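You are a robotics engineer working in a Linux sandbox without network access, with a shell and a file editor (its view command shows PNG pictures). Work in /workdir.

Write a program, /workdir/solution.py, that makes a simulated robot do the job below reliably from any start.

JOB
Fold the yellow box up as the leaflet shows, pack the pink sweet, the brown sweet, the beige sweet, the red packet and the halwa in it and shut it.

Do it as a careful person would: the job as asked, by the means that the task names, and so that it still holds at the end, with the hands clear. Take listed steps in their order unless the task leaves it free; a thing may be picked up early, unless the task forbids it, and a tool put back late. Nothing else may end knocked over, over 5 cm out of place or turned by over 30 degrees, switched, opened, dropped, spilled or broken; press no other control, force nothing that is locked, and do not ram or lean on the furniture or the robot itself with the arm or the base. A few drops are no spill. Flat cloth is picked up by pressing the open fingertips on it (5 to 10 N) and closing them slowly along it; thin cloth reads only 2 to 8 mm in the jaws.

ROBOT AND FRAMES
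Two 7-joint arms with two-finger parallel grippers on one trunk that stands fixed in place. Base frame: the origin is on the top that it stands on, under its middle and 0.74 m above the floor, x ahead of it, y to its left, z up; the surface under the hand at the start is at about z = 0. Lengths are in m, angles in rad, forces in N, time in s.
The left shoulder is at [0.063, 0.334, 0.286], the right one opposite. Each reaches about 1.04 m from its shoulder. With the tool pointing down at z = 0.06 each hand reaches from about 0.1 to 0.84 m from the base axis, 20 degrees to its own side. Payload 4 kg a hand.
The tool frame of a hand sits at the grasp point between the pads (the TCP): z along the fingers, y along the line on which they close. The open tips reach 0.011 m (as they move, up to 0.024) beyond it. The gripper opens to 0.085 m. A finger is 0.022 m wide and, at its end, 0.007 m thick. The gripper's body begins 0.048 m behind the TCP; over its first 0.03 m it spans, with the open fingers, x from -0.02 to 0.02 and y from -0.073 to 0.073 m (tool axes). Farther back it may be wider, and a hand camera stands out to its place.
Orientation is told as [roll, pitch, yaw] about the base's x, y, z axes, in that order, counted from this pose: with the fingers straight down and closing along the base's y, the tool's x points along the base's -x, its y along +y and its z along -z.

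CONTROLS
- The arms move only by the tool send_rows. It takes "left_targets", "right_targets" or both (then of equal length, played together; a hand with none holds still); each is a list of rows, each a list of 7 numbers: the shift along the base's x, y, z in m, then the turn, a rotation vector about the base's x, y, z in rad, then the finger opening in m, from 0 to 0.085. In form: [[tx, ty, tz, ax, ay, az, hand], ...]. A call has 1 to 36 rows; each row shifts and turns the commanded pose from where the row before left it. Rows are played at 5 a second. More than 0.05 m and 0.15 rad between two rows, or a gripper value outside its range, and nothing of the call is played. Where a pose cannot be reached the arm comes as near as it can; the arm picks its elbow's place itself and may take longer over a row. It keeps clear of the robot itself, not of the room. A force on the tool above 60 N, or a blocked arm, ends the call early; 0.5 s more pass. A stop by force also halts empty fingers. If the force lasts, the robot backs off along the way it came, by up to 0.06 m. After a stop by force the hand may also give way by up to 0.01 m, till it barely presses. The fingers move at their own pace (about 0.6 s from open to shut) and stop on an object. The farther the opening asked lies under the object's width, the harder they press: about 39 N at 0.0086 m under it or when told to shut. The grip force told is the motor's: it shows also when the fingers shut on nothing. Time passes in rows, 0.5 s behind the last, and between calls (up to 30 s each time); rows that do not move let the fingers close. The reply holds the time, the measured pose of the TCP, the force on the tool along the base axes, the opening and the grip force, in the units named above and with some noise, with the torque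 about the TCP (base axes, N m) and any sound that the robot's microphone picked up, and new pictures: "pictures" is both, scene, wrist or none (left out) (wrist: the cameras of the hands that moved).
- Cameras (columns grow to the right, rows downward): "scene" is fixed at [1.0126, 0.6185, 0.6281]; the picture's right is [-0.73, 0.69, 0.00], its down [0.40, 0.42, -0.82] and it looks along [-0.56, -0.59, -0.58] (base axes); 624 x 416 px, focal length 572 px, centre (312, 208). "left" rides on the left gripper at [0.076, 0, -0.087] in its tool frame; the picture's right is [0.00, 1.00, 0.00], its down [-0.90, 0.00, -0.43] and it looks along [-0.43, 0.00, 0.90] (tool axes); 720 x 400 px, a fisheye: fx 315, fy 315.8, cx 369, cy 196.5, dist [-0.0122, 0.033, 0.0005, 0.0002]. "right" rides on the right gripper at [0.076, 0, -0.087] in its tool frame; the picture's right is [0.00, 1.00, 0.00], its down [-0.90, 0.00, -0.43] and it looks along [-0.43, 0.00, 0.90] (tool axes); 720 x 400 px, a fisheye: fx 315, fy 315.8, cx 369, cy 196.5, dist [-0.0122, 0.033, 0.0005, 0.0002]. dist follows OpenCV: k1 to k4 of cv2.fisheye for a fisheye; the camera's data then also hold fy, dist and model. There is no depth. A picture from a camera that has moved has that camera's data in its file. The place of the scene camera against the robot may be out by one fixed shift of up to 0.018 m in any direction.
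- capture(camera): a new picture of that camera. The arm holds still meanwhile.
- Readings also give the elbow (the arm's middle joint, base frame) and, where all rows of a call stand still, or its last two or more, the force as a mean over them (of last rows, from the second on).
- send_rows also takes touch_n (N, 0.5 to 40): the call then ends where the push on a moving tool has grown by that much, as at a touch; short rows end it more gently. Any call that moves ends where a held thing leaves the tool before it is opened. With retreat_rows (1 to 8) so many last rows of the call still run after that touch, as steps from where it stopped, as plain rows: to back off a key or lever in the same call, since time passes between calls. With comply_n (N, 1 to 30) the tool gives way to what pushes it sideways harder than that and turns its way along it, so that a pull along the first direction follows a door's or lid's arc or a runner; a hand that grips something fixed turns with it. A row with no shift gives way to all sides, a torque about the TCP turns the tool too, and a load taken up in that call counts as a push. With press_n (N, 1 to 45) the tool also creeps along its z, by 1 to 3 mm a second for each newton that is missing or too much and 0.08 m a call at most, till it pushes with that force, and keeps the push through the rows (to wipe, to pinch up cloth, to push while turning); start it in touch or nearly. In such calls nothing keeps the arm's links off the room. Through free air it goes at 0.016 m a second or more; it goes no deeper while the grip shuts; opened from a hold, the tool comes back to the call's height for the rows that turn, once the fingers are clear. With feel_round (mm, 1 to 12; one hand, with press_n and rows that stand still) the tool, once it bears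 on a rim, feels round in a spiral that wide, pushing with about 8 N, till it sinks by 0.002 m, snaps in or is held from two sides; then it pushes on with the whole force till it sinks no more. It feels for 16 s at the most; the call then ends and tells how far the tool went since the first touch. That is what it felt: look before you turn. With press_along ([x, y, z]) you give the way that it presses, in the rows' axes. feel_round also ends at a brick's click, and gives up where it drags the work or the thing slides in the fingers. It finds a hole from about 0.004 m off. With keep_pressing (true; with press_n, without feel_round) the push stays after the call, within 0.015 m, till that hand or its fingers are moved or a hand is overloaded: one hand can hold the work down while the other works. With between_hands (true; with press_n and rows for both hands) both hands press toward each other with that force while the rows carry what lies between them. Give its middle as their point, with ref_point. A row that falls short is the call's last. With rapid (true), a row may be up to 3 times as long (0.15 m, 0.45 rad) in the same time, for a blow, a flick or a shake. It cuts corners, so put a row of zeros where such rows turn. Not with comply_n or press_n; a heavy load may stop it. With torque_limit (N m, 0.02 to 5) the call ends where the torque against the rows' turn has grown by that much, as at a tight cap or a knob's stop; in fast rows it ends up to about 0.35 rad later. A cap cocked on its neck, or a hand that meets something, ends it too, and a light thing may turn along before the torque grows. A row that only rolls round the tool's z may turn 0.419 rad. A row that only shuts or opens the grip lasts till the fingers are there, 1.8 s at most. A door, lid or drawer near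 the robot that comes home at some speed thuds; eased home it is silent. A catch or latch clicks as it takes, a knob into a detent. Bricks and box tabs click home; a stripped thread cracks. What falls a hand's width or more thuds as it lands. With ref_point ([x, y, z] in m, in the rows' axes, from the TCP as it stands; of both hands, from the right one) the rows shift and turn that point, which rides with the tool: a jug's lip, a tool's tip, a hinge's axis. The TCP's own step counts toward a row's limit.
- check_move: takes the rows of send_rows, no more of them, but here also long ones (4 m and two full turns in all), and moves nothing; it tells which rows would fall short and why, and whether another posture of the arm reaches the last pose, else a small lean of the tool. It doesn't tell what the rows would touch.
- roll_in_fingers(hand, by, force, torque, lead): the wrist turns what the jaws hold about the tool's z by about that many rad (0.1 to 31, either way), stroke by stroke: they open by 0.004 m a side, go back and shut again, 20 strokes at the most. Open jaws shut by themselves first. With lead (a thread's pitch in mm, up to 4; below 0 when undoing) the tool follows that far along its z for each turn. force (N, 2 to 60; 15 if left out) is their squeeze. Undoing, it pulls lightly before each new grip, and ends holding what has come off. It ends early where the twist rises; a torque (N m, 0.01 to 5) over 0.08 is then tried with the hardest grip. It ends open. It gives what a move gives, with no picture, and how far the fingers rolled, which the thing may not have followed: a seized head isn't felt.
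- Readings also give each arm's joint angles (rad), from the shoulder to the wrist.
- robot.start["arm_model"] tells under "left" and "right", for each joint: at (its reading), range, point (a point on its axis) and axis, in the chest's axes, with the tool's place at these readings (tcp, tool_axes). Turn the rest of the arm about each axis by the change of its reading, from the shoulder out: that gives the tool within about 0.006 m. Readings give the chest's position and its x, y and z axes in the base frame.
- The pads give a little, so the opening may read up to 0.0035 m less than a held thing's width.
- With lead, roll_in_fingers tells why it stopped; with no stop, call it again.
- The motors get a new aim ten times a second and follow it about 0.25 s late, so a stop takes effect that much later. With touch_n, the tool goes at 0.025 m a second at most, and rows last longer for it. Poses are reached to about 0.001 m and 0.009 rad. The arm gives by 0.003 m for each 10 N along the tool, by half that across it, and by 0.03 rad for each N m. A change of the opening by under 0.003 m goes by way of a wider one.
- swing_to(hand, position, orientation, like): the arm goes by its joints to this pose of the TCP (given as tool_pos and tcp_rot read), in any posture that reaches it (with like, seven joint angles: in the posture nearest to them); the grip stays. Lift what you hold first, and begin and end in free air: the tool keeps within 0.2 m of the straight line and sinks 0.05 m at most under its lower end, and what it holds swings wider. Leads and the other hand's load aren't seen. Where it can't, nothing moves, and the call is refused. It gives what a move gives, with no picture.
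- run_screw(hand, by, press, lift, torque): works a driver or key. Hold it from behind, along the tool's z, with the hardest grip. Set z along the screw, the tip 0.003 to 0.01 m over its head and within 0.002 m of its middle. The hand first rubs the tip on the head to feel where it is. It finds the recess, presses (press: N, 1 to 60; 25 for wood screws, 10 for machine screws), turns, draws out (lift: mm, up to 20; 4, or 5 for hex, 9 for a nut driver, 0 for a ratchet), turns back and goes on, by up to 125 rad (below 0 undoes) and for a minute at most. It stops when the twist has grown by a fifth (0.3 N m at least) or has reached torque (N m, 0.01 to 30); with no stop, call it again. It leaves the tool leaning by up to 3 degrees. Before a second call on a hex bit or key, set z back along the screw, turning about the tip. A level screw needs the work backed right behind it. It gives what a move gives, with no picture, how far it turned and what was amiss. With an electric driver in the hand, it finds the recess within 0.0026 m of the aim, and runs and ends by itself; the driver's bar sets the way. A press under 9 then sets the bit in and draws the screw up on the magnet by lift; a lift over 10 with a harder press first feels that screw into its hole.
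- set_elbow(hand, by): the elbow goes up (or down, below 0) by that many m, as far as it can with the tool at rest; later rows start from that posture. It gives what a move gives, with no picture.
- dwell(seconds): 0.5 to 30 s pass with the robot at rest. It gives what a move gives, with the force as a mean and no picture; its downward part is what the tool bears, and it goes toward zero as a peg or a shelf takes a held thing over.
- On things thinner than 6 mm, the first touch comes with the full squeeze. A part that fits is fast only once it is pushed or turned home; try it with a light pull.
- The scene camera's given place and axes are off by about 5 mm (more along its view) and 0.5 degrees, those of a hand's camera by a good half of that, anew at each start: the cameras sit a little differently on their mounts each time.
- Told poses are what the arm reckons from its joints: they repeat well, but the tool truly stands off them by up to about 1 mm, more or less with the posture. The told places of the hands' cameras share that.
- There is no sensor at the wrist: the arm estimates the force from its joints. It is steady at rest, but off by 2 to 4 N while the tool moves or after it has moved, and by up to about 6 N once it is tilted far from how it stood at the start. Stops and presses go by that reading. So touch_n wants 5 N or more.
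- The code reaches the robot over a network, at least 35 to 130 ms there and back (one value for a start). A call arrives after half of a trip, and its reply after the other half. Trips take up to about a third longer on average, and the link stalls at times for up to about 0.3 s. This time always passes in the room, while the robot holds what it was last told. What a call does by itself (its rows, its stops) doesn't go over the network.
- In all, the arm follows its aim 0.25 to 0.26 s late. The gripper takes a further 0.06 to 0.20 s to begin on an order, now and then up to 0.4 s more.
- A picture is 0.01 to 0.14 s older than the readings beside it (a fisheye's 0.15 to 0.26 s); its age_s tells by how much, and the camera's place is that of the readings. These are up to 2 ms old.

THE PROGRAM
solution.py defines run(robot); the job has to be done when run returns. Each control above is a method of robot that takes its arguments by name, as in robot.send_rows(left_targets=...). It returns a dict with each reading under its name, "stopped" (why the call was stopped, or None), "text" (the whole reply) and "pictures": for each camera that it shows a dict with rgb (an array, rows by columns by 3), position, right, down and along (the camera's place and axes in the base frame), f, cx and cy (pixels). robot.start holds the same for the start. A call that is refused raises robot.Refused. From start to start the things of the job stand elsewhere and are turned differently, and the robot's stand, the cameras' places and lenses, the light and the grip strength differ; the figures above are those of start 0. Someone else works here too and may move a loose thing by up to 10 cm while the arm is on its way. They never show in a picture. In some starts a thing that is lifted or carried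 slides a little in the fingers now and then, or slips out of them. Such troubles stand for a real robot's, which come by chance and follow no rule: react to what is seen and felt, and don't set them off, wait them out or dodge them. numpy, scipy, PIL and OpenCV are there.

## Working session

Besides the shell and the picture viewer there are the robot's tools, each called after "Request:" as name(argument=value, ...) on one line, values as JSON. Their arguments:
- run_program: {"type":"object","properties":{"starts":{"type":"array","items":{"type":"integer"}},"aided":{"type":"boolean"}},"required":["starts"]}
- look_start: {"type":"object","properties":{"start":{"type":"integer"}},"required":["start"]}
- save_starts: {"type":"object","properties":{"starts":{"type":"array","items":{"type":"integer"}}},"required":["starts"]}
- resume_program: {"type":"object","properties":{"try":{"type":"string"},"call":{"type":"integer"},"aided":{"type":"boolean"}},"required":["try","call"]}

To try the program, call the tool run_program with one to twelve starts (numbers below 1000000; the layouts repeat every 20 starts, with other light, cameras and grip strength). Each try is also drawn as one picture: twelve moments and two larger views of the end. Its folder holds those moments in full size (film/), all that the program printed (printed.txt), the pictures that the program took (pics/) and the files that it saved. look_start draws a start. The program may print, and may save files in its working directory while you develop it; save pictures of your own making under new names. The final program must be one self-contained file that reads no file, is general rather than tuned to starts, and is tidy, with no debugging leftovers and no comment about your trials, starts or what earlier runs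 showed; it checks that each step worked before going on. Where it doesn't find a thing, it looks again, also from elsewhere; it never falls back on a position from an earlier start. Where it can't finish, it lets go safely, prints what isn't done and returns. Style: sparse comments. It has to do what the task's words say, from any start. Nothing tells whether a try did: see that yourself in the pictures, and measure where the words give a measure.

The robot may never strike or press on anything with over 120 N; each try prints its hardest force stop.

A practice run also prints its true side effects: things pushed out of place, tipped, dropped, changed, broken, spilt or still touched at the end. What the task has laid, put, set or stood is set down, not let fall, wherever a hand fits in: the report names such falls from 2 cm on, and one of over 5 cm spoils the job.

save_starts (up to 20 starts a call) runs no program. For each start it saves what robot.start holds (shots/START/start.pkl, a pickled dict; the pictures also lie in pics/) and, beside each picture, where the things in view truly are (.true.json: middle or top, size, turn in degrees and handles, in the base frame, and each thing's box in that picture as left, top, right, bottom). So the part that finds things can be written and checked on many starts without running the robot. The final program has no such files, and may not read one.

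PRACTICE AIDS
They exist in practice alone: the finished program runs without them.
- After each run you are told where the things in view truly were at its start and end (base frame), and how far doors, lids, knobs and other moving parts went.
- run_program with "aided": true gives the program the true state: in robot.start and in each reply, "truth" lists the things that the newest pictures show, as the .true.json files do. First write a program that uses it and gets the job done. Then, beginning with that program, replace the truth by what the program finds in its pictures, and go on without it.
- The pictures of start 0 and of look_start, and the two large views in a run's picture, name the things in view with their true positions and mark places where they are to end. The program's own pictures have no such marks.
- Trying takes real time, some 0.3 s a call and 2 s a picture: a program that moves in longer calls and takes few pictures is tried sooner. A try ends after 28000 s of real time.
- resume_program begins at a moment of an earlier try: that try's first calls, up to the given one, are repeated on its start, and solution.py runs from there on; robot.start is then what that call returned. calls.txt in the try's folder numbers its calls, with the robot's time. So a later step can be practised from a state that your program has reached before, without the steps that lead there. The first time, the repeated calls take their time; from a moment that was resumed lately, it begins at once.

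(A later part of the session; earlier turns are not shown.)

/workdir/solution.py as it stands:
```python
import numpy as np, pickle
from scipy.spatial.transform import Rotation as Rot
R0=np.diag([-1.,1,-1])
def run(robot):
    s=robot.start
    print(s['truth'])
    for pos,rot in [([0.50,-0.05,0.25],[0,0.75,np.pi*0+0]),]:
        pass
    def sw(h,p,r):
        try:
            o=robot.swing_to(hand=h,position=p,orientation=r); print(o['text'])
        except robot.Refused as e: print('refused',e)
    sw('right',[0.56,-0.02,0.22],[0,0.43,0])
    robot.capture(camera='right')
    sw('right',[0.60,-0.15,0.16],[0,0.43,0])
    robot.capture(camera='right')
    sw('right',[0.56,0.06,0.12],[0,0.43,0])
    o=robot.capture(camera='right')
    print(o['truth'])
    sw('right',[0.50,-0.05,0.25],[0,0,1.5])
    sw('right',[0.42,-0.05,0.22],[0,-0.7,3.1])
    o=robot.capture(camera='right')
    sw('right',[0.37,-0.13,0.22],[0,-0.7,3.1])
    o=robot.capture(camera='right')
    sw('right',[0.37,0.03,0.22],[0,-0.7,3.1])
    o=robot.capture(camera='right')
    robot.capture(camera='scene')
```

Request:
run_program(starts=[0], aided=true)

```text
start 0: the program ran to its end; ended at 26 s after 14 calls; force stops 0; side effects: none; picture: runs/002_start0/film.png
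truly, at the start (base frame, m): yellow box middle [0.544, -0.019, 0.002], turned -167.0 degrees; sweet middle [0.582, 0.283, 0.014], turned -177.0 degrees; yellow box inside top [0.544, -0.021, 0.003], turned -167.0 degrees; sweet middle [0.487, 0.277, 0.014], turned -177.0 degrees; sweet middle [0.392, 0.272, 0.013], turned -177.0 degrees; red packet middle [0.436, 0.356, 0.014], turned -177.0 degrees; halwa middle [0.535, 0.362, 0.015], turned 93.0 degrees; sweet box leaflet middle [0.224, -0.055, 0.133], turned 93.0 degrees; yellow box right front ear middle [0.403, 0.059, 0.002], turned to -0.0 degrees (shut 90.0, open 0.0); yellow box right side middle [0.426, -0.046, 0.002], turned to 0.0 degrees (shut 90.0, open 0.0); yellow box front wall middle [0.521, 0.084, 0.002], turned to -0.0 degrees (shut 90.0, open 0.0); yellow box wall top middle [0.515, 0.111, 0.002], turned to -0.0 degrees (shut 90.0, open 0.0); yellow box inner wall middle [0.509, 0.137, 0.002], turned to 0.0 degrees (shut 90.0, open 0.0); sweet tray middle [0.488, 0.319, 0.005], turned 93.0 degrees; yellow box right back ear middle [0.45, -0.148, 0.002], turned to 0.0 degrees (shut 90.0, open 0.0); yellow box back wall middle [0.567, -0.122, 0.002], turned to -0.0 degrees (shut 90.0, open 0.0)
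truly, at the end (base frame, m): yellow box middle [0.544, -0.019, 0.002], turned -167.0 degrees; sweet middle [0.582, 0.283, 0.014], turned -177.0 degrees; yellow box inside top [0.544, -0.021, 0.003], turned -167.0 degrees; sweet middle [0.487, 0.277, 0.014], turned -177.0 degrees; sweet middle [0.392, 0.272, 0.013], turned -177.0 degrees; red packet middle [0.436, 0.356, 0.014], turned -177.0 degrees; halwa middle [0.535, 0.362, 0.015], turned 93.0 degrees; sweet box leaflet middle [0.224, -0.055, 0.133], turned 93.0 degrees; yellow box right front ear middle [0.403, 0.059, 0.002], turned to -0.0 degrees (shut 90.0, open 0.0); yellow box right side middle [0.426, -0.046, 0.002], turned to 0.0 degrees (shut 90.0, open 0.0); yellow box front wall middle [0.521, 0.084, 0.002], turned to -0.0 degrees (shut 90.0, open 0.0); yellow box wall top middle [0.515, 0.111, 0.002], turned to -0.0 degrees (shut 90.0, open 0.0); yellow box inner wall middle [0.509, 0.137, 0.002], turned to 0.0 degrees (shut 90.0, open 0.0); yellow box right back ear middle [0.45, -0.148, 0.002], turned to 0.0 degrees (shut 90.0, open 0.0); sweet tray middle [0.488, 0.319, 0.005], turned 93.0 degrees; yellow box back wall middle [0.567, -0.122, 0.002], turned to -0.0 degrees (shut 90.0, open 0.0)
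truly, parts that move: yellow box right front ear turns from 90 (shut) to 0 (open) degrees: -0 at the start, -0 to -0 on the way, -0 at the end; yellow box right side turns from 90 (shut) to 0 (open) degrees: 0 at the start, 0 to 0 on the way, 0 at the end; yellow box front wall turns from 90 (shut) to 0 (open) degrees: -0 at the start, -0 to -0 on the way, -0 at the end; yellow box wall top turns from 90 (shut) to 0 (open) degrees: -0 at the start, -0 to -0 on the way, -0 at the end; yellow box inner wall turns from 90 (shut) to 0 (open) degrees: 0 at the start, 0 to 0 on the way, 0 at the end; yellow box right back ear turns from 90 (shut) to 0 (open) degrees: 0 at the start, 0 to 0 on the way, 0 at the end; yellow box back wall turns from 90 (shut) to 0 (open) degrees: -0 at the start, -0 to -0 on the way, -0 at the end; yellow box lid turns from 90 (shut) to 0 (open) degrees: 0 at the start, 0 to 0 on the way, 0 at the end
498]
right_tcp_rot: [0.0, -0.002, 1.503]
right_force: [-0.7, -1.5, -3.2]
right_wrist_torque: [0.23, -0.21, -0.01]
right_grip_width: 0.0852
right_grasp_force: 0.1
right_joint angles: [1.0, 0.627, 0.792, 1.321, -0.442, 1.372, -1.859]
right_elbow: [0.2011, -0.123, 0.624]
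chest position: [0.0, 0.0, 0.2859]
chest axes: [[1.0, 0.0, 0.0], [0.0, 1.0, 0.0], [0.0, 0.0, 1.0]]
clock: 21.9
left_tool_pos: [0.4746, 0.4105, 0.2827]
left_tcp_rot: [0.002, -0.002, 0.0]
left_force: [0.9, -0.3, -0.3]
left_wrist_torque: [0.0, 0.1, 0.04]
left_grip_width: 0.0852
left_grasp_force: 0.0
left_joint angles: [0.592, 0.461, 1.182, 1.613, -0.435, 1.36, -2.498]
left_elbow: [0.225, 0.23, 0.6598]
right_tool_pos: [0.42, -0.05, 0.2201]
right_tcp_rot: [0.003, -0.701, 3.1]
right_force: [0.1, -0.7, -0.8]
right_wrist_torque: [0.12, 0.1, 0.03]
right_grip_width: 0.0852
right_grasp_force: 0.0
right_joint angles: [0.293, 0.913, -0.382, 0.998, -0.112, 1.841, -0.663]
right_elbow: [0.3791, -0.2399, 0.545]
chest position: [0.0, 0.0, 0.2859]
chest axes: [[1.0, 0.0, 0.0], [0.0, 1.0, 0.0], [0.0, 0.0, 1.0]]
clock: 23.7
left_tool_pos: [0.4747, 0.4104, 0.2827]
left_tcp_rot: [0.002, -0.002, 0.0]
left_force: [0.8, -0.7, -0.3]
left_wrist_torque: [0.06, 0.06, 0.05]
left_grip_width: 0.0852
left_grasp_force: 0.0
left_joint angles: [0.592, 0.461, 1.182, 1.613, -0.435, 1.36, -2.498]
left_elbow: [0.225, 0.23, 0.6598]
right_tool_pos: [0.3701, -0.1301, 0.2202]
right_tcp_rot: [0.0, -0.7, 3.098]
right_force: [0.8, 1.2, -0.5]
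right_wrist_torque: [-0.11, 0.12, 0.13]
right_grip_width: 0.0852
right_grasp_force: 0.0
right_joint angles: [0.143, 0.733, -0.386, 1.374, -0.096, 1.684, -0.541]
right_elbow: [0.3368, -0.2959, 0.5999]
chest position: [0.0, 0.0, 0.2859]
chest axes: [[1.0, 0.0, 0.0], [0.0, 1.0, 0.0], [0.0, 0.0, 1.0]]
clock: 25.7
left_tool_pos: [0.4746, 0.4107, 0.2827]
left_tcp_rot: [0.002, -0.002, 0.0]
left_force: [1.4, -0.3, 0.1]
left_wrist_torque: [0.05, 0.14, 0.06]
left_grip_width: 0.0852
left_grasp_force: 0.1
left_joint angles: [0.592, 0.461, 1.182, 1.613, -0.435, 1.36, -2.496]
left_elbow: [0.225, 0.23, 0.6598]
right_tool_pos: [0.3698, 0.0303, 0.2195]
right_tcp_rot: [0.004, -0.7, 3.098]
right_force: [-0.4, -2.6, -1.5]
right_wrist_torque: [0.32, 0.08, -0.19]
right_grip_width: 0.0852
right_grasp_force: 0.0
right_joint angles: [0.393, 0.929, -0.513, 1.014, -0.106, 1.756, -0.857]
right_elbow: [0.372, -0.2071, 0.5401]
chest position: [0.0, 0.0, 0.2859]
chest axes: [[1.0, 0.0001, 0.0], [-0.0001, 1.0, 0.0], [0.0, 0.0, 1.0]]
```

```bash
cd /workdir; ls -R runs; cat runs/002_start0/calls.txt | cut -c1-200; grep -n "^\[" runs/002_start0/printed.txt | tail -1 | cut -c1-5000
```

```text
runs:
002_start0

runs/002_start0:
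calls.txt
film
film.png
pics
printed.txt
solution.py

runs/002_start0/film:
00_0s.png
01_0s.png
02_18s.png
03_18s.png
04_18s.png
05_24s.png
06_24s.png
07_26s.png
08_26s.png
09_26s.png
10_26s.png
11_26s.png

runs/002_start0/pics:
000_left.json
000_left.png
000_right.json
000_right.png
000_scene.json
000_scene.png
002_right.json
002_right.png
004_right.json
004_right.png
006_right.json
006_right.png
010_right.json
010_right.png
013_right.json
013_right.png
015_right.json
015_right.png
016_scene.json
016_scene.png
1 0.2 s capture
2 3.4 s swing_to
3 3.5 s capture
4 3.8 s capture
5 17.6 s swing_to
6 21.9 s swing_to
7 22.0 s capture
8 23.7 s swing_to
9 23.8 s capture
10 25.7 s swing_to
11 25.8 s capture
12 26.0 s capture
23:[{'name': 'yellow box', 'centre': [0.544, -0.019, 0.002], 'size': [0.193, 0.163, 0.003], 'yaw': -167.0, 'tilt': 0, 'foot_top_z': [0.0, 0.003]}, {'name': 'sweet', 'centre': [0.582, 0.283, 0.014], 'size': [0.07, 0.04, 0.02], 'yaw': -177.0, 'tilt': 0, 'foot_top_z': [0.004, 0.024]}, {'name': 'yellow box inside', 'top': [0.544, -0.021, 0.003], 'size': [0.166, 0.126], 'yaw': -167.0}, {'name': 'sweet', 'centre': [0.487, 0.277, 0.014], 'size': [0.07, 0.04, 0.02], 'yaw': -177.0, 'tilt': 0, 'foot_top_z': [0.004, 0.024]}, {'name': 'sweet', 'centre': [0.392, 0.272, 0.013], 'size': [0.07, 0.04, 0.018], 'yaw': -177.0, 'tilt': 0, 'foot_top_z': [0.004, 0.022]}, {'name': 'red packet', 'centre': [0.436, 0.356, 0.014], 'size': [0.066, 0.046, 0.02], 'yaw': -177.0, 'tilt': 0, 'foot_top_z': [0.004, 0.024]}, {'name': 'halwa', 'centre': [0.535, 0.362, 0.015], 'size': [0.052, 0.052, 0.021], 'yaw': 93.0, 'tilt': 0, 'foot_top_z': [0.004, 0.025]}, {'name': 'yellow box back wall', 'centre': [0.567, -0.122, 0.002], 'moves': 'turns', 'axis': [-0.98, -0.22, 0.0], 'pivot': [0.562, -0.098,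 0.002], 'now': -0.0, 'shut_open': [90.0, 0.0]}, {'name': 'yellow box lid', 'centre': [0.59, -0.22, 0.002], 'moves': 'turns', 'axis': [-0.98, -0.22, 0.0], 'pivot': [0.573, -0.145, 0.002], 'now': 0.0, 'shut_open': [90.0, 0.0]}, {'name': 'yellow box left back ear', 'centre': [0.685, -0.095, 0.002], 'handles': [[0.68, -0.117, 0.002]], 'moves': 'turns', 'axis': [-0.98, -0.22, 0.0], 'pivot': [0.679, -0.068, 0.002], 'now': 0.0, 'shut_open': [90.0, 0.0]}, {'name': 'yellow box left lid wing', 'centre': [0.698, -0.199, 0.002], 'handles': [[0.714, -0.206, 0.002]], 'moves': 'turns', 'axis': [0.22, -0.98, 0.0], 'pivot': [0.679, -0.2, 0.002], 'now': 0.0, 'shut_open': [90.0, 0.0]}, {'name': 'yellow box right back ear', 'centre': [0.45, -0.148, 0.002], 'handles': [[0.458, -0.167, 0.002]], 'moves': 'turns', 'axis': [-0.98, -0.22, 0.0], 'pivot': [0.443, -0.122, 0.002], 'now': 0.0, 'shut_open': [90.0, 0.0]}, {'name': 'yellow box right lid wing', 'centre': [0.482, -0.247, 0.002], 'handles': [[0.472, -0.261, 0.002]], 'moves': 'turns', 'axis': [-0.22, 0.98, 0.0], 'pivot': [0.5, -0.24, 0.002], 'now': 0.0, 'shut_open': [90.0, 0.0]}, {'name': 'yellow box lid flap', 'centre': [0.611, -0.314, 0.002], 'handles': [[0.613, -0.326, 0.002]], 'moves': 'turns', 'axis': [-0.98, -0.22, 0.0], 'pivot': [0.606, -0.295, 0.002], 'now': 0.0, 'shut_open': [90.0, 0.0]}, {'name': 'yellow box left side', 'centre': [0.662, 0.008, 0.002], 'moves': 'turns', 'axis': [0.22, -0.98, 0.0], 'pivot': [0.638, 0.002, 0.002], 'now': 0.0, 'shut_open': [90.0, 0.0]}, {'name': 'yellow box right side', 'centre': [0.426, -0.046, 0.002], 'moves': 'turns', 'axis': [-0.22, 0.98, 0.0], 'pivot': [0.45, -0.04, 0.002], 'now': 0.0, 'shut_open': [90.0, 0.0]}]
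```

View /workdir/runs/002_start0/film.png

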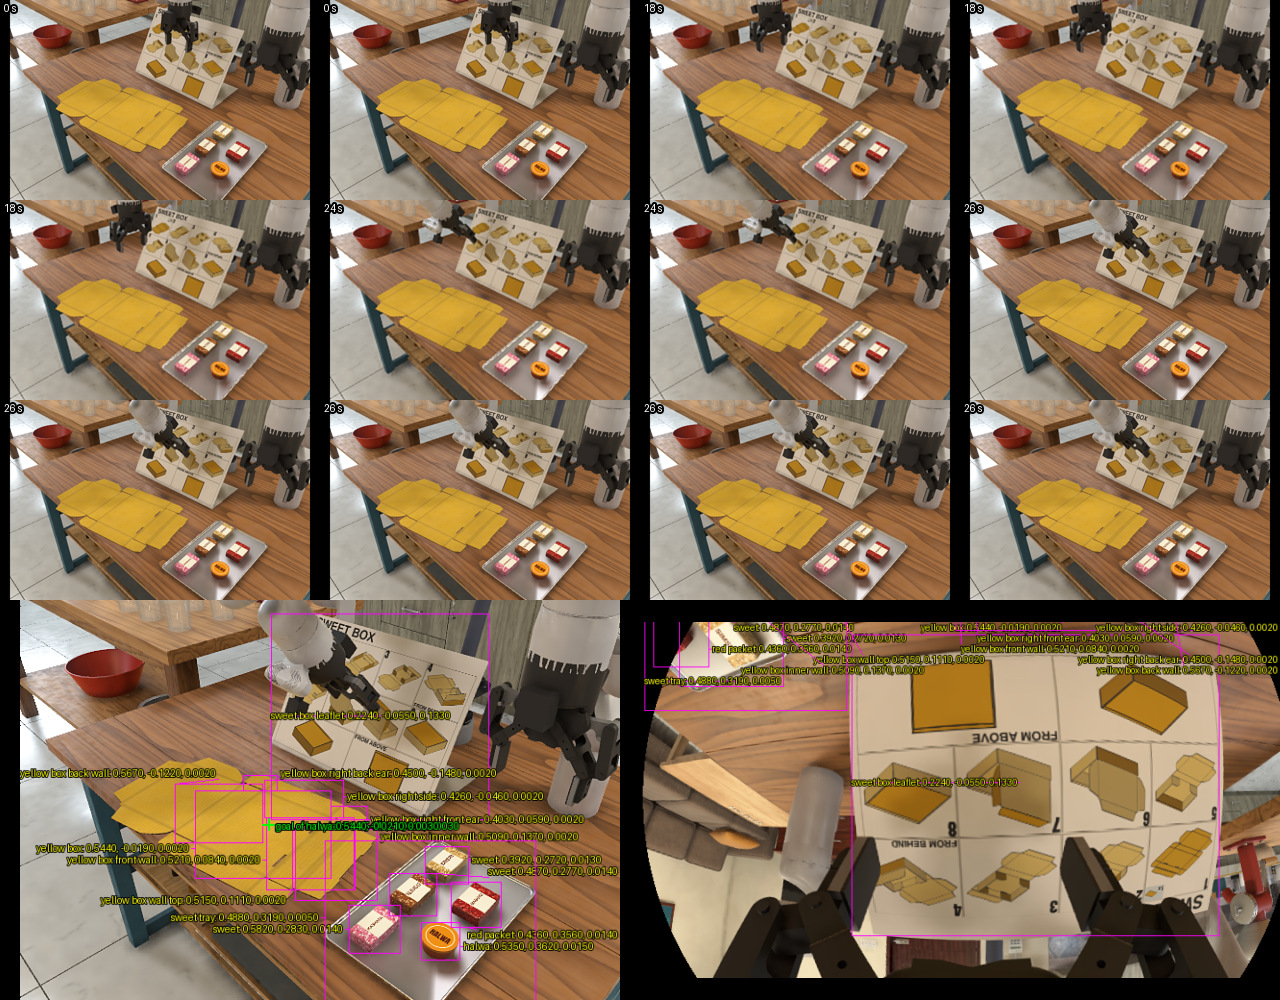

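```bash
cd /workdir; grep -n refused runs/002_start0/printed.txt; python3 -c "
from PIL import Image
W=Image.new('RGB',(1440,1600))
for i,n in enumerate(['010','013']):
    W.paste(Image.open(f'runs/002_start0/pics/{n}_right.png').rotate(180).resize((1440,800),Image.LANCZOS),(0,800*i))
W.save('v/a.png')
Image.open('runs/002_start0/pics/016_scene.png').crop((250,0,500,240)).resize((1250,1200),Image.LANCZOS).save('v/b.png')
Image.open('shots/5/pics/000_scene.png').crop((40,60,290,280)).resize((1500,1320),Image.LANCZOS).save('v/c.png')
"
```

```text
2:refused it found no way there; nothing moved
22:refused it found no way there; nothing moved
```

View /workdir/v/a.png

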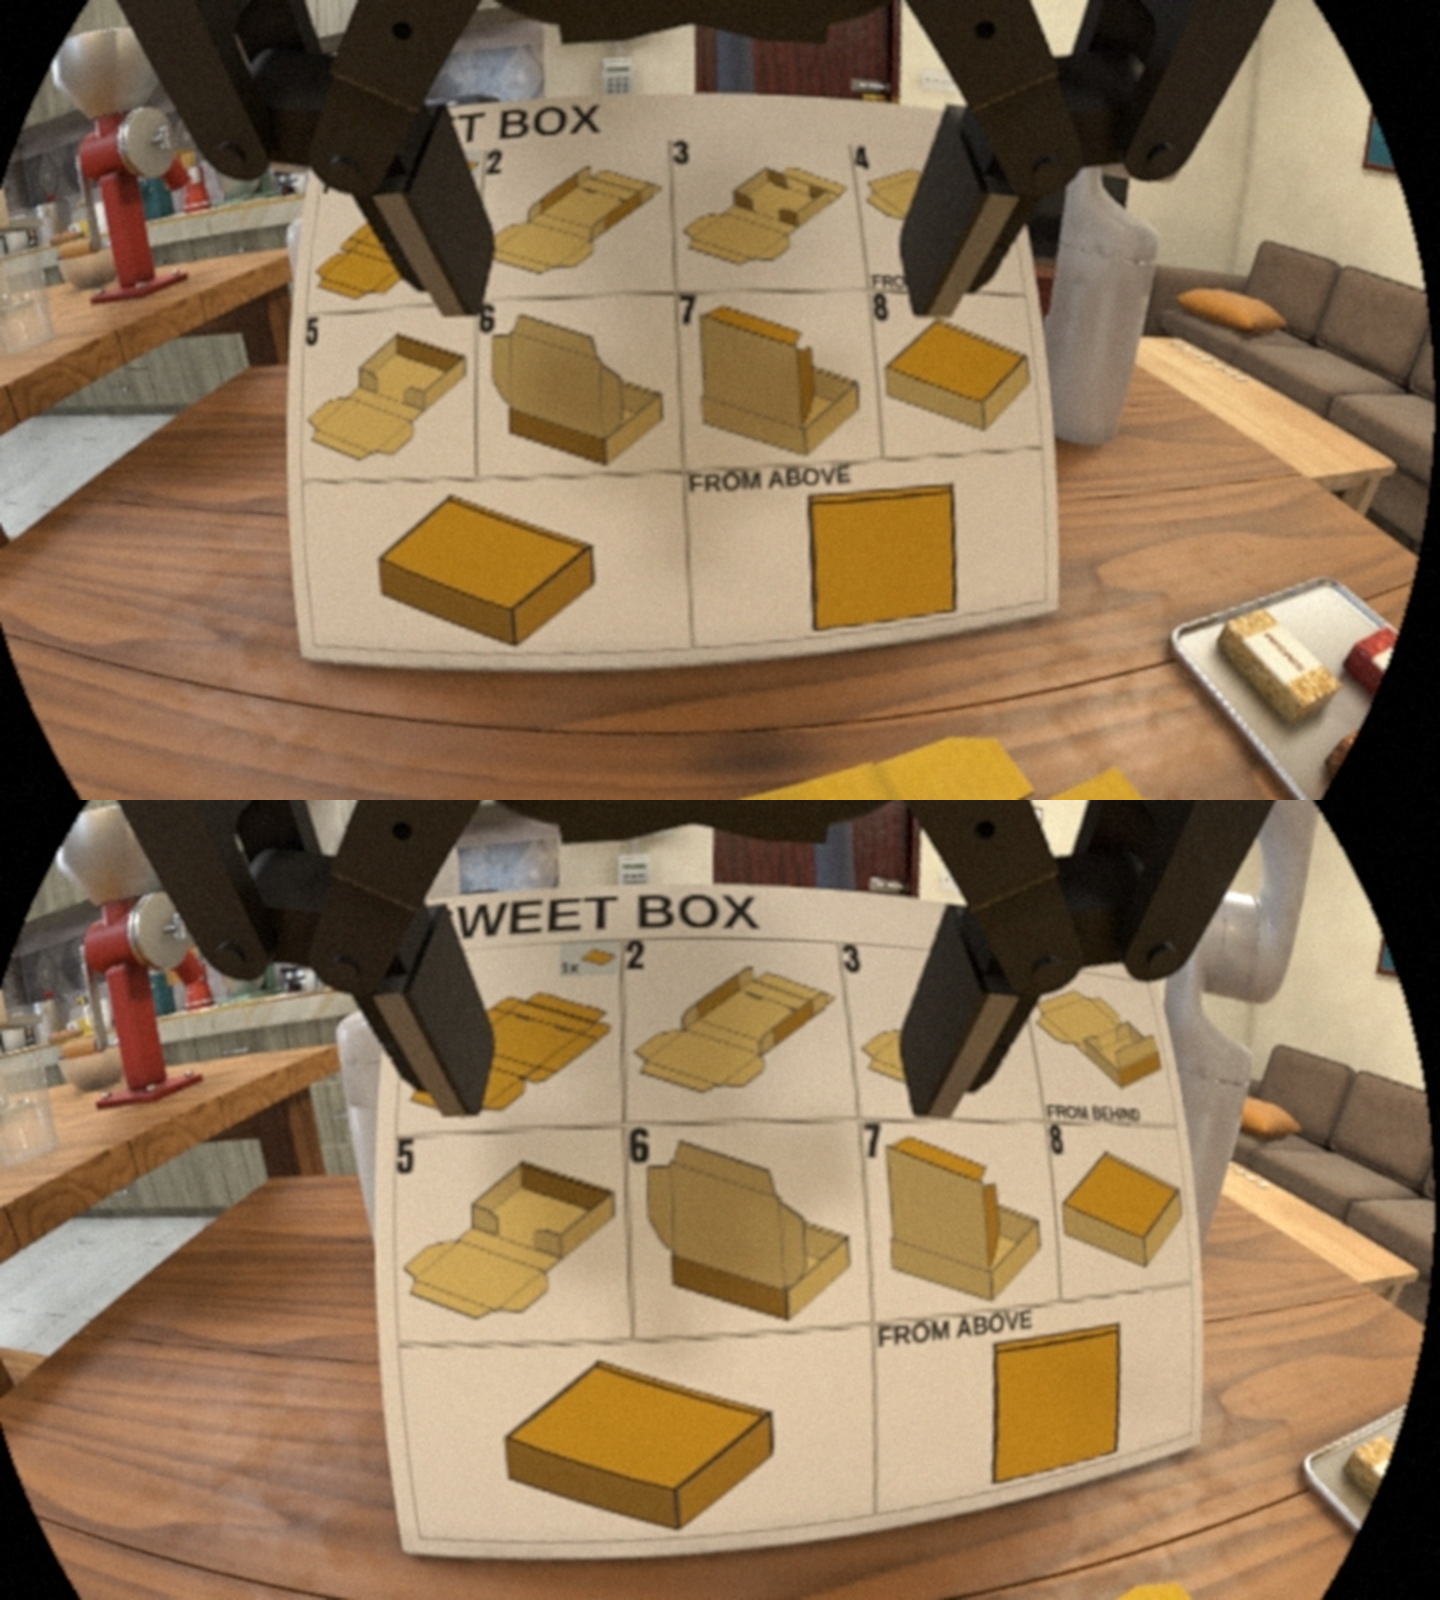

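```bash
cd /workdir; cat > tools.py <<'EOF'
import numpy as np, cv2, json, glob, pickle
def load(path):
    c=json.load(open(path.replace('.png','.json')))
    c={k:(np.array(v) if isinstance(v,list) else v) for k,v in c.items()}
    c['rgb']=cv2.imread(path)[:,:,::-1].copy()
    return c
def project(c,P):
    d=np.asarray(P,float)-c['position']
    x,y,z=d@c['right'],d@c['down'],d@c['along']
    if c.get('model')=='fisheye':
        r=np.hypot(x,y)+1e-12; t=np.arctan2(r,z); k=c['dist']
        td=t*(1+k[0]*t**2+k[1]*t**4+k[2]*t**6+k[3]*t**8)
        return np.stack([c['cx']+c['f']*td*x/r,c['cy']+c['fy']*td*y/r],-1)
    return np.stack([c['cx']+c['f']*x/z,c['cy']+c['f']*y/z],-1)
def ortho(c,o,psi,xr,yr,z,res):
    xs=np.arange(xr[0],xr[1],res); ys=np.arange(yr[0],yr[1],res)
    Y,X=np.meshgrid(ys,xs)
    P=np.stack([o[0]+X*np.cos(psi)-Y*np.sin(psi),o[1]+X*np.sin(psi)+Y*np.cos(psi),X*0+z],-1)
    uv=project(c,P).astype(np.float32)
    return cv2.remap(c['rgb'],uv[...,0],uv[...,1],cv2.INTER_CUBIC)
def grid(im,xr,yr,res,step=0.02):
    im=im.copy()
    for x in np.arange(np.ceil(xr[0]/step)*step,xr[1],step):
        r=int(round((x-xr[0])/res)); im[r,::4]=(0,0,255); cv2.putText(im,'%d'%round(x*1000),(0,r),0,0.4,(255,255,255))
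    for y in np.arange(np.ceil(yr[0]/step)*step,yr[1],step):
        r=int(round((y-yr[0])/res)); im[::4,min(r,im.shape[1]-1)]=(0,0,255); cv2.putText(im,'%d'%round(y*1000),(r,10),0,0.4,(255,255,255))
    return im
def save(n,im): cv2.imwrite(n,im[:,:,::-1])
EOF
python3 -c "
from tools import *
c=load('runs/002_start0/pics/016_scene.png')
xr=(-0.17,0.17);yr=(-0.35,0.21)
a=grid(ortho(c,(0.544,-0.019),np.radians(13),xr,yr,0.003,0.0004),xr,yr,0.0004)
c=load('runs/002_start0/pics/004_right.png')
b=grid(ortho(c,(0.544,-0.019),np.radians(13),xr,yr,0.003,0.0004),xr,yr,0.0004)
save('v/a.png',np.vstack([a,b]))
"
```

```text
(no output)
```

View /workdir/v/a.png

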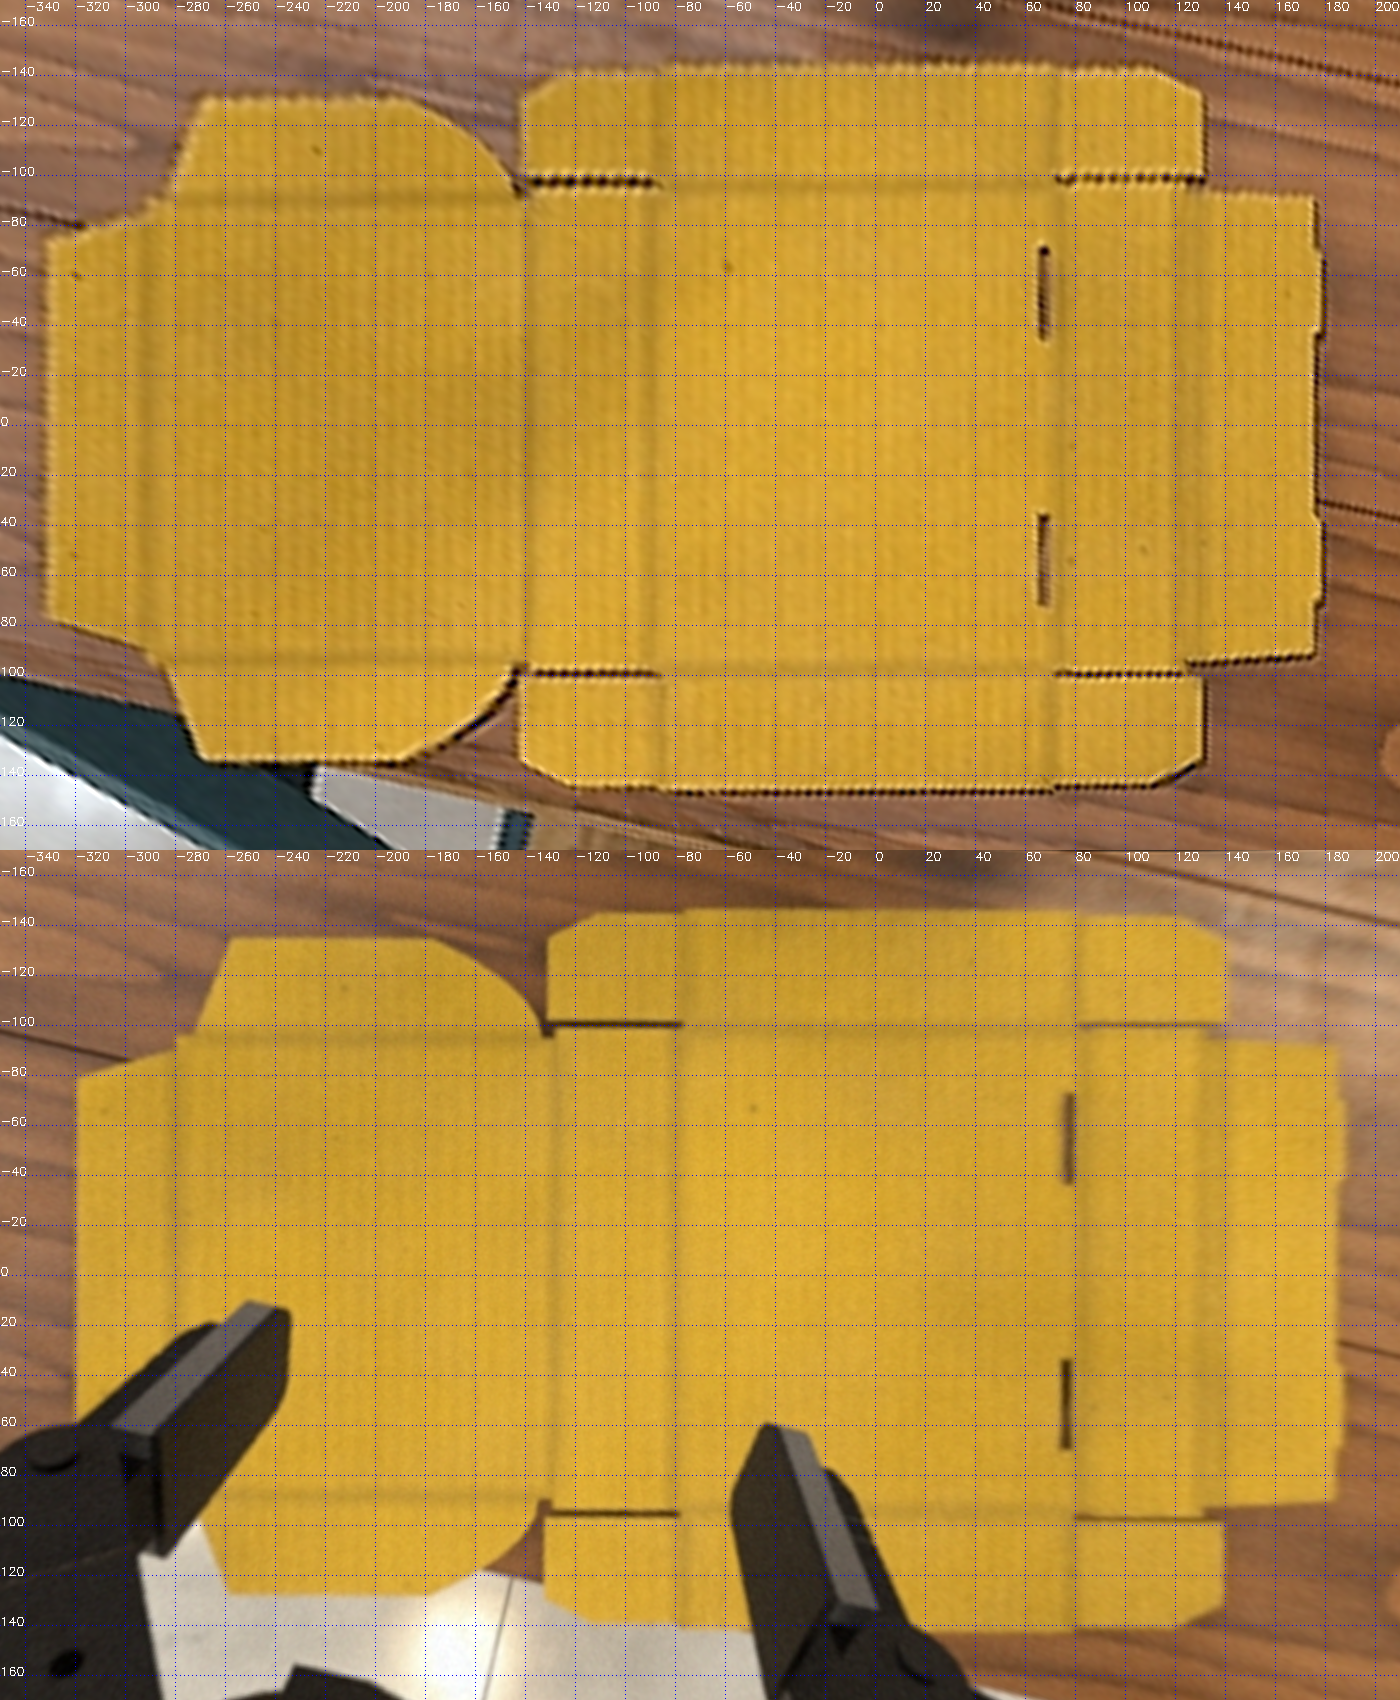

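```bash
cd /workdir; cat > lib0.py <<'EOF'
import numpy as np, time
from scipy.spatial.transform import Rotation as Rot
DOWN=np.diag([-1.,1,-1])
rad=np.radians
def rx(a): return Rot.from_rotvec([a,0,0]).as_matrix()
def ry(a): return Rot.from_rotvec([0,a,0]).as_matrix()
def rz(a): return Rot.from_rotvec([0,0,a]).as_matrix()
LOG=open('log.txt','w')
def log(*a):
    print(*a,file=LOG); LOG.flush()
np.set_printoptions(precision=4,suppress=True,linewidth=200)
class Bot:
    def __init__(s,robot):
        s.r=robot; s.last=robot.start; s.p={}; s.R={}; s.g={}
        for h in ('left','right'): s.sync(h); s.g[h]=min(0.085,max(0,s.last[h+'_grip_width']))
        s.truth={}; s.note(robot.start)
    def meas(s,h):
        return np.array(s.last[h+'_tool_pos']),Rot.from_euler('xyz',s.last[h+'_tcp_rot']).as_matrix()@DOWN
    def sync(s,h): s.p[h],s.R[h]=s.meas(h)
    def note(s,o):
        for t in o.get('truth',[]) or []: s.truth[t['name']]=t
    def send(s,paths,**kw):
        n=max(len(v) for v in paths.values())
        for i0 in range(0,n,36):
            a={}
            for h,path in paths.items():
                rows=[]
                for i in range(i0,min(n,i0+36)):
                    p,R,g=path[min(i,len(path)-1)]
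                    rows.append([*map(float,p-s.p[h]),*map(float,Rot.from_matrix(R@s.R[h].T).as_rotvec()),float(g)])
                    s.p[h],s.R[h],s.g[h]=np.array(p),R,g
                a[h+'_targets']=rows
            o=s.r.send_rows(**a,**kw); s.last=o; s.note(o)
            if o['stopped'] or 'press_n' in kw:
                log('stopped',o['stopped'])
                for h in paths: s.sync(h)
                break
        return o
    def line(s,h,p=None,R=None,g=None,step=0.04,astep=0.13,start=None,n=None):
        p0,R0,g0=start or (s.p[h],s.R[h],s.g[h])
        p=p0 if p is None else np.array(p,float); R=R0 if R is None else R; g=g0 if g is None else g
        w=Rot.from_matrix(R@R0.T).as_rotvec()
        n=n or int(max(1,np.ceil(np.linalg.norm(p-p0)/step),np.ceil(np.linalg.norm(w)/astep)))
        return [(p0+(p-p0)*i/n,Rot.from_rotvec(w*i/n).as_matrix()@R0,g) for i in range(1,n+1)]
    def go(s,h,p=None,R=None,g=None,step=0.04,astep=0.13,**kw):
        return s.send({h:s.line(h,p,R,g,step,astep)},**kw)
    def show(s,tag,h):
        p,R=s.meas(h)
        log(tag,h,'t',s.last['clock'],'pos',p,'err mm',((p-s.p[h])*1000).round(1),'rerr',round(np.linalg.norm(Rot.from_matrix(R@s.R[h].T).as_rotvec()),3),'F',s.last[h+'_force'],'w',s.last[h+'_grip_width'],'q',s.last[h+'_joint angles'])
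    def look(s,tag,cam='scene'):
        o=s.r.capture(camera=cam); s.note(o)
        b=s.truth['yellow box']
        log(tag,b['centre'],b['yaw'],b['tilt'],{t['name'][11:]:t['now'] for t in o['truth'] if 'now' in t})
    def frame(s):
        b=s.truth['yellow box']; s.o=np.array([*b['centre'][:2],0]); s.B=rz(rad(b['yaw']+180))
    def P(s,x,y,z): return s.o+s.B@np.array([x,y,z])
EOF
cat > exp.py <<'EOF'
def run(robot):
    b=Bot(robot); b.frame(); t0=time.time()
    TIP=0.024
    Rl=b.B@rx(rad(-20))@rz(rad(0))@DOWN
    Rr=b.B@rx(rad(10))@rz(rad(0))@DOWN
    b.go('right',b.P(-0.16,-0.03,0.10),b.B@DOWN,0)
    b.go('right',b.P(-0.16,-0.03,0.035)); b.show('above','right')
    o=b.go('right',b.P(-0.16,-0.03,0.01),step=0.002,touch_n=5); b.show('touch','right'); log(o['text'])
    b.go('right'); b.show('zero','right')
    b.send({'right':b.line('right',n=3)}); b.show('zero3','right')
    for i in range(4):
        b.go('right',b.p['right']+[0,0,0.001]); b.show('up1','right')
    b.go('left',b.P(0.03,0.04,0.15),Rl,0)
    b.go('left',b.P(0.03,0.04,0.035)); b.show('above','left')
    o=b.go('left',press_n=10,keep_pressing=True,press_along=[0,0,-1]);b.show('press','left'); log(o['text'])
    o=b.send({'left':b.line('left',n=8)},press_n=10,keep_pressing=True,press_along=[0,0,-1]);b.show('press','left'); log(o['text'])
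    b.look('held')
    z=b.p['right'][2]
    b.go('right',b.P(-0.16,-0.03,0.0245)); b.show('low','right')
    for x in np.arange(-0.159,-0.1505,0.001):
        b.go('right',b.P(x,-0.03,0.0245)); b.show('x %.4f'%x,'right')
    b.look('pushed')
    for dz in (0.003,0.006,0.010,0.015):
        b.go('right',b.P(-0.151+0.048-np.sqrt(0.048**2-dz**2),-0.03,0.0245+dz),step=0.002); b.show('z %.4f'%dz,'right')
        b.look('lift')
    b.r.capture(camera='right')
    log(time.time()-t0)
EOF
cat lib0.py exp.py > solution.py
```

```text
(no output)
```

Request:
run_program(starts=[0], aided=true)

```text
start 0: the program ran to its end; ended at 31 s after 34 calls; force stops 0; side effects: sweet box is still touched; picture: runs/003_start0/film.png
truly, at the start (base frame, m): yellow box middle [0.544, -0.019, 0.002], turned -167.0 degrees; sweet middle [0.582, 0.283, 0.014], turned -177.0 degrees; yellow box inside top [0.544, -0.021, 0.003], turned -167.0 degrees; sweet middle [0.487, 0.277, 0.014], turned -177.0 degrees; sweet middle [0.392, 0.272, 0.013], turned -177.0 degrees; red packet middle [0.436, 0.356, 0.014], turned -177.0 degrees; halwa middle [0.535, 0.362, 0.015], turned 93.0 degrees; sweet box leaflet middle [0.224, -0.055, 0.133], turned 93.0 degrees; yellow box right front ear middle [0.403, 0.059, 0.002], turned to -0.0 degrees (shut 90.0, open 0.0); yellow box right side middle [0.426, -0.046, 0.002], turned to 0.0 degrees (shut 90.0, open 0.0); yellow box front wall middle [0.521, 0.084, 0.002], turned to -0.0 degrees (shut 90.0, open 0.0); yellow box wall top middle [0.515, 0.111, 0.002], turned to -0.0 degrees (shut 90.0, open 0.0); yellow box inner wall middle [0.509, 0.137, 0.002], turned to 0.0 degrees (shut 90.0, open 0.0); sweet tray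 middle [0.488, 0.319, 0.005], turned 93.0 degrees; yellow box right back ear middle [0.45, -0.148, 0.002], turned to 0.0 degrees (shut 90.0, open 0.0); yellow box back wall middle [0.567, -0.122, 0.002], turned to -0.0 degrees (shut 90.0, open 0.0)
truly, at the end (base frame, m): yellow box middle [0.547, -0.019, 0.002], turned -167.0 degrees; sweet middle [0.582, 0.283, 0.014], turned -177.0 degrees; yellow box inside top [0.547, -0.021, 0.003], turned -167.0 degrees; sweet middle [0.487, 0.277, 0.014], turned -177.0 degrees; sweet middle [0.392, 0.272, 0.013], turned -177.0 degrees; red packet middle [0.436, 0.356, 0.014], turned -177.0 degrees; halwa middle [0.535, 0.362, 0.015], turned 93.0 degrees; yellow box right side middle [0.429, -0.047, 0.002], turned to 0.6 degrees (shut 90.0, open 0.0); yellow box front wall middle [0.523, 0.084, 0.002], turned to 0.0 degrees (shut 90.0, open 0.0); yellow box right back ear middle [0.453, -0.149, 0.002], turned to 0.0 degrees (shut 90.0, open 0.0); yellow box wall top middle [0.517, 0.111, 0.002], turned to -0.0 degrees (shut 90.0, open 0.0); yellow box left side middle [0.664, 0.008, 0.002], turned to 0.0 degrees (shut 90.0, open 0.0); yellow box left front ear middle [0.64, 0.113, 0.002], turned to 0.0 degrees (shut 90.0, open 0.0); yellow box inner wall middle [0.51, 0.137, 0.002], turned to -0.0 degrees (shut 90.0, open 0.0); yellow box right front ear middle [0.405, 0.058, 0.002], turned to 0.0 degrees (shut 90.0, open 0.0); yellow box back wall middle [0.571, -0.122, 0.002], turned to 0.0 degrees (shut 90.0, open 0.0)
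truly, parts that move: yellow box right front ear turns from 90 (shut) to 0 (open) degrees: -0 at the start, -0 to -0 on the way, 0 at the end; yellow box right side turns from 90 (shut) to 0 (open) degrees: 0 at the start, 0 to 4.8 on the way, 0.6 at the end; yellow box front wall turns from 90 (shut) to 0 (open) degrees: -0 at the start, -0 to -0 on the way, 0 at the end; yellow box wall top turns from 90 (shut) to 0 (open) degrees: -0 at the start, -0 to -0 on the way, -0 at the end; yellow box inner wall turns from 90 (shut) to 0 (open) degrees: 0 at the start, 0 to 0 on the way, -0 at the end; yellow box right back ear turns from 90 (shut) to 0 (open) degrees: 0 at the start, 0 to 0 on the way, 0 at the end; yellow box back wall turns from 90 (shut) to 0 (open) degrees: -0 at the start, -0 to -0 on the way, 0 at the end; yellow box right lid wing turns from 90 (shut) to 0 (open) degrees: 0 at the start, 0 to 0 on the way, 0 at the end
```

```bash
cd /workdir; d=$(ls -d runs/* | tail -1); ls $d; grep -v "^\(left_\|right_\|chest\|clock\)" $d/log.txt | cut -c1-260
```

```text
calls.txt
film
film.png
log.txt
pics
printed.txt
solution.py
above right t 2.7 pos [ 0.395  -0.0844  0.0344] err mm [ 0.2 -0.2 -0.6] rerr 0.005 F [-0.6, -0.4, 0.6] w 0.0 q [0.593, 0.668, -0.051, 1.955, 0.061, 0.524, 2.679]
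stopped stopped in row 9 (right hand): the force on the tool changed by as much as was asked; the commanded pose now lies on the row's line, as far along as the tool got
touch right t 5.1 pos [ 0.3947 -0.0841  0.0238] err mm [0. 0. 0.] rerr 0.0 F [-0.4, -0.2, 1.4] w 0.0 q [0.593, 0.691, -0.052, 1.958, 0.068, 0.496, 2.67]
right joints allow a turn about the tool's z of: [6.283, -1.396]
stopped in row 9 (right hand): the force on the tool changed by as much as was asked; the commanded pose now lies on the row's line, as far along as the tool got
zero right t 5.9 pos [ 0.3948 -0.0841  0.0238] err mm [0.1 0.  0. ] rerr 0.0 F [0.1, 0.5, 0.7] w 0.0 q [0.593, 0.691, -0.052, 1.958, 0.068, 0.496, 2.672]
zero3 right t 7.1 pos [ 0.3948 -0.0841  0.0238] err mm [0.1 0.  0. ] rerr 0.0 F [0.0, 0.2, 0.9] w 0.0 q [0.593, 0.691, -0.052, 1.958, 0.068, 0.496, 2.67]
up1 right t 8.0 pos [ 0.3948 -0.0841  0.025 ] err mm [0.1 0.  0.2] rerr 0.0 F [-0.4, -0.8, 0.2] w 0.0 q [0.593, 0.689, -0.052, 1.958, 0.068, 0.497, 2.67]
up1 right t 8.8 pos [ 0.3949 -0.0841  0.0261] err mm [0.2 0.  0.3] rerr 0.0 F [-1.6, 0.5, -1.0] w 0.0 q [0.593, 0.686, -0.052, 1.958, 0.068, 0.501, 2.67]
up1 right t 9.6 pos [ 0.3951 -0.0842  0.0271] err mm [ 0.4 -0.1  0.3] rerr 0.0 F [-1.2, -1.1, 0.1] w 0.0 q [0.593, 0.684, -0.052, 1.957, 0.07, 0.503, 2.67]
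up1 right t 10.4 pos [ 0.395  -0.0839  0.0282] err mm [0.3 0.2 0.4] rerr 0.0 F [-1.0, -0.7, 1.3] w 0.0 q [0.592, 0.682, -0.054, 1.957, 0.07, 0.506, 2.67]
above left t 14.6 pos [0.564  0.0264 0.0345] err mm [-0.2 -0.3 -0.5] rerr 0.002 F [-1.3, -0.5, -1.7] w 0.0 q [0.85, 0.979, 0.801, 1.606, -1.258, 0.984, -2.868]
stopped None
press left t 15.4 pos [0.5642 0.0263 0.0302] err mm [0. 0. 0.] rerr 0.0 F [-0.5, 0.0, -0.7] w 0.0 q [0.848, 0.986, 0.796, 1.607, -1.265, 0.976, -2.861]
left joints allow a turn about the tool's z of: [6.283, -0.175]
stopped None
press left t 17.6 pos [0.5646 0.0265 0.0257] err mm [0. 0. 0.] rerr 0.0 F [-2.5, -0.8, 9.7] w 0.0 q [0.841, 0.991, 0.784, 1.611, -1.279, 0.969, -2.843]
left joints allow a turn about the tool's z of: [6.283, -0.175]
held [0.544, -0.019, 0.002] -167.0 0 {'right side': 0.0, 'front wall': 0.0, 'right back ear': 0.0, 'wall top': -0.0, 'left side': 0.0, 'left front ear': 0.0, 'inner wall': -0.0, 'right front ear': 0.0, 'back wall': 0.0}
low right t 18.5 pos [ 0.3945 -0.0846  0.0245] err mm [-0.3 -0.4  0. ] rerr 0.0 F [-1.3, 1.1, 1.3] w 0.0 q [0.592, 0.689, -0.054, 1.96, 0.072, 0.496, 2.669]
x -0.1590 right t 19.3 pos [ 0.396  -0.0845  0.025 ] err mm [ 0.2 -0.5  0.5] rerr 0.0 F [-1.3, -0.6, -1.2] w 0.0 q [0.59, 0.691, -0.054, 1.957, 0.072, 0.499, 2.67]
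x -0.1580 right t 20.1 pos [ 0.3967 -0.0837  0.0245] err mm [-0.1  0.1  0. ] rerr 0.0 F [-1.1, -1.7, -0.3] w 0.0 q [0.59, 0.693, -0.054, 1.953, 0.072, 0.501, 2.67]
x -0.1570 right t 21.0 pos [ 0.3981 -0.0839  0.0248] err mm [ 0.3 -0.4  0.3] rerr 0.0 F [-1.9, -0.9, -0.3] w 0.0 q [0.588, 0.693, -0.056, 1.948, 0.072, 0.503, 2.672]
x -0.1560 right t 21.8 pos [ 0.3981 -0.0838  0.0248] err mm [-0.6 -0.5  0.3] rerr 0.0 F [-1.4, -0.9, 0.5] w 0.0 q [0.588, 0.693, -0.056, 1.95, 0.072, 0.503, 2.672]
x -0.1550 right t 22.6 pos [ 0.3994 -0.0837  0.025 ] err mm [-0.3 -0.6  0.5] rerr 0.0 F [-1.0, 0.3, 0.2] w 0.0 q [0.585, 0.695, -0.056, 1.944, 0.073, 0.506, 2.674]
x -0.1540 right t 23.4 pos [ 0.3999 -0.0835  0.025 ] err mm [-0.8 -0.6  0.5] rerr 0.003 F [-4.7, -1.4, 0.3] w 0.0 q [0.585, 0.696, -0.058, 1.941, 0.073, 0.511, 2.674]
x -0.1530 right t 24.2 pos [ 0.4013 -0.0836  0.0248] err mm [-0.4 -1.   0.3] rerr 0.005 F [-6.2, -0.8, 2.3] w 0.0 q [0.581, 0.698, -0.058, 1.936, 0.073, 0.517, 2.676]
x -0.1520 right t 25.0 pos [ 0.4017 -0.0837  0.0248] err mm [-0.9 -1.3  0.3] rerr 0.005 F [-7.8, -0.7, 2.3] w 0.0 q [0.581, 0.7, -0.058, 1.934, 0.073, 0.518, 2.676]
x -0.1510 right t 25.8 pos [ 0.4017 -0.0838  0.0247] err mm [-1.9 -1.6  0.2] rerr 0.005 F [-7.6, -1.1, 1.5] w 0.0 q [0.579, 0.7, -0.059, 1.932, 0.073, 0.518, 2.677]
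pushed [0.546, -0.019, 0.002] -167.0 0 {'right side': -0.0, 'front wall': 0.0, 'right back ear': 0.0, 'wall top': -0.0, 'left side': 0.0, 'left front ear': 0.0, 'inner wall': -0.0, 'right front ear': 0.0, 'back wall': 0.0}
z 0.0030 right t 27.0 pos [ 0.402  -0.084   0.0264] err mm [-1.7 -1.8 -1.1] rerr 0.006 F [-5.2, -2.2, -1.1] w 0.0 q [0.579, 0.696, -0.059, 1.93, 0.075, 0.525, 2.676]
lift [0.546, -0.019, 0.002] -167.0 0 {'right side': 1.9, 'front wall': 0.0, 'right back ear': 0.0, 'wall top': -0.0, 'left side': 0.0, 'left front ear': 0.0, 'inner wall': -0.0, 'right front ear': 0.0, 'back wall': 0.0}
z 0.0060 right t 28.1 pos [ 0.4024 -0.0836  0.0287] err mm [-1.6 -1.5 -1.8] rerr 0.008 F [-4.5, -2.1, -1.3] w 0.0 q [0.578, 0.691, -0.061, 1.929, 0.075, 0.532, 2.676]
lift [0.547, -0.019, 0.002] -167.0 0 {'right side': 4.8, 'front wall': 0.0, 'right back ear': 0.0, 'wall top': -0.0, 'left side': 0.0, 'left front ear': 0.0, 'inner wall': -0.0, 'right front ear': 0.0, 'back wall': 0.0}
z 0.0100 right t 29.4 pos [ 0.4055 -0.0824  0.0349] err mm [ 0.9 -0.4  0.4] rerr 0.001 F [-2.0, 0.7, -0.9] w 0.0 q [0.574, 0.681, -0.063, 1.922, 0.077, 0.545, 2.676]
lift [0.547, -0.019, 0.002] -167.0 0 {'right side': 0.6, 'front wall': 0.0, 'right back ear': 0.0, 'wall top': -0.0, 'left side': 0.0, 'left front ear': 0.0, 'inner wall': -0.0, 'right front ear': 0.0, 'back wall': 0.0}
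z 0.0150 right t 30.8 pos [ 0.406  -0.0816  0.0399] err mm [0.  0.1 0.4] rerr 0.001 F [-2.3, -0.2, -1.3] w 0.0 q [0.574, 0.67, -0.066, 1.916, 0.077, 0.559, 2.676]
lift [0.547, -0.019, 0.002] -167.0 0 {'right side': 0.6, 'front wall': 0.0, 'right back ear': 0.0, 'wall top': -0.0, 'left side': 0.0, 'left front ear': 0.0, 'inner wall': -0.0, 'right front ear': 0.0, 'back wall': 0.0}
120.95491862297058
```

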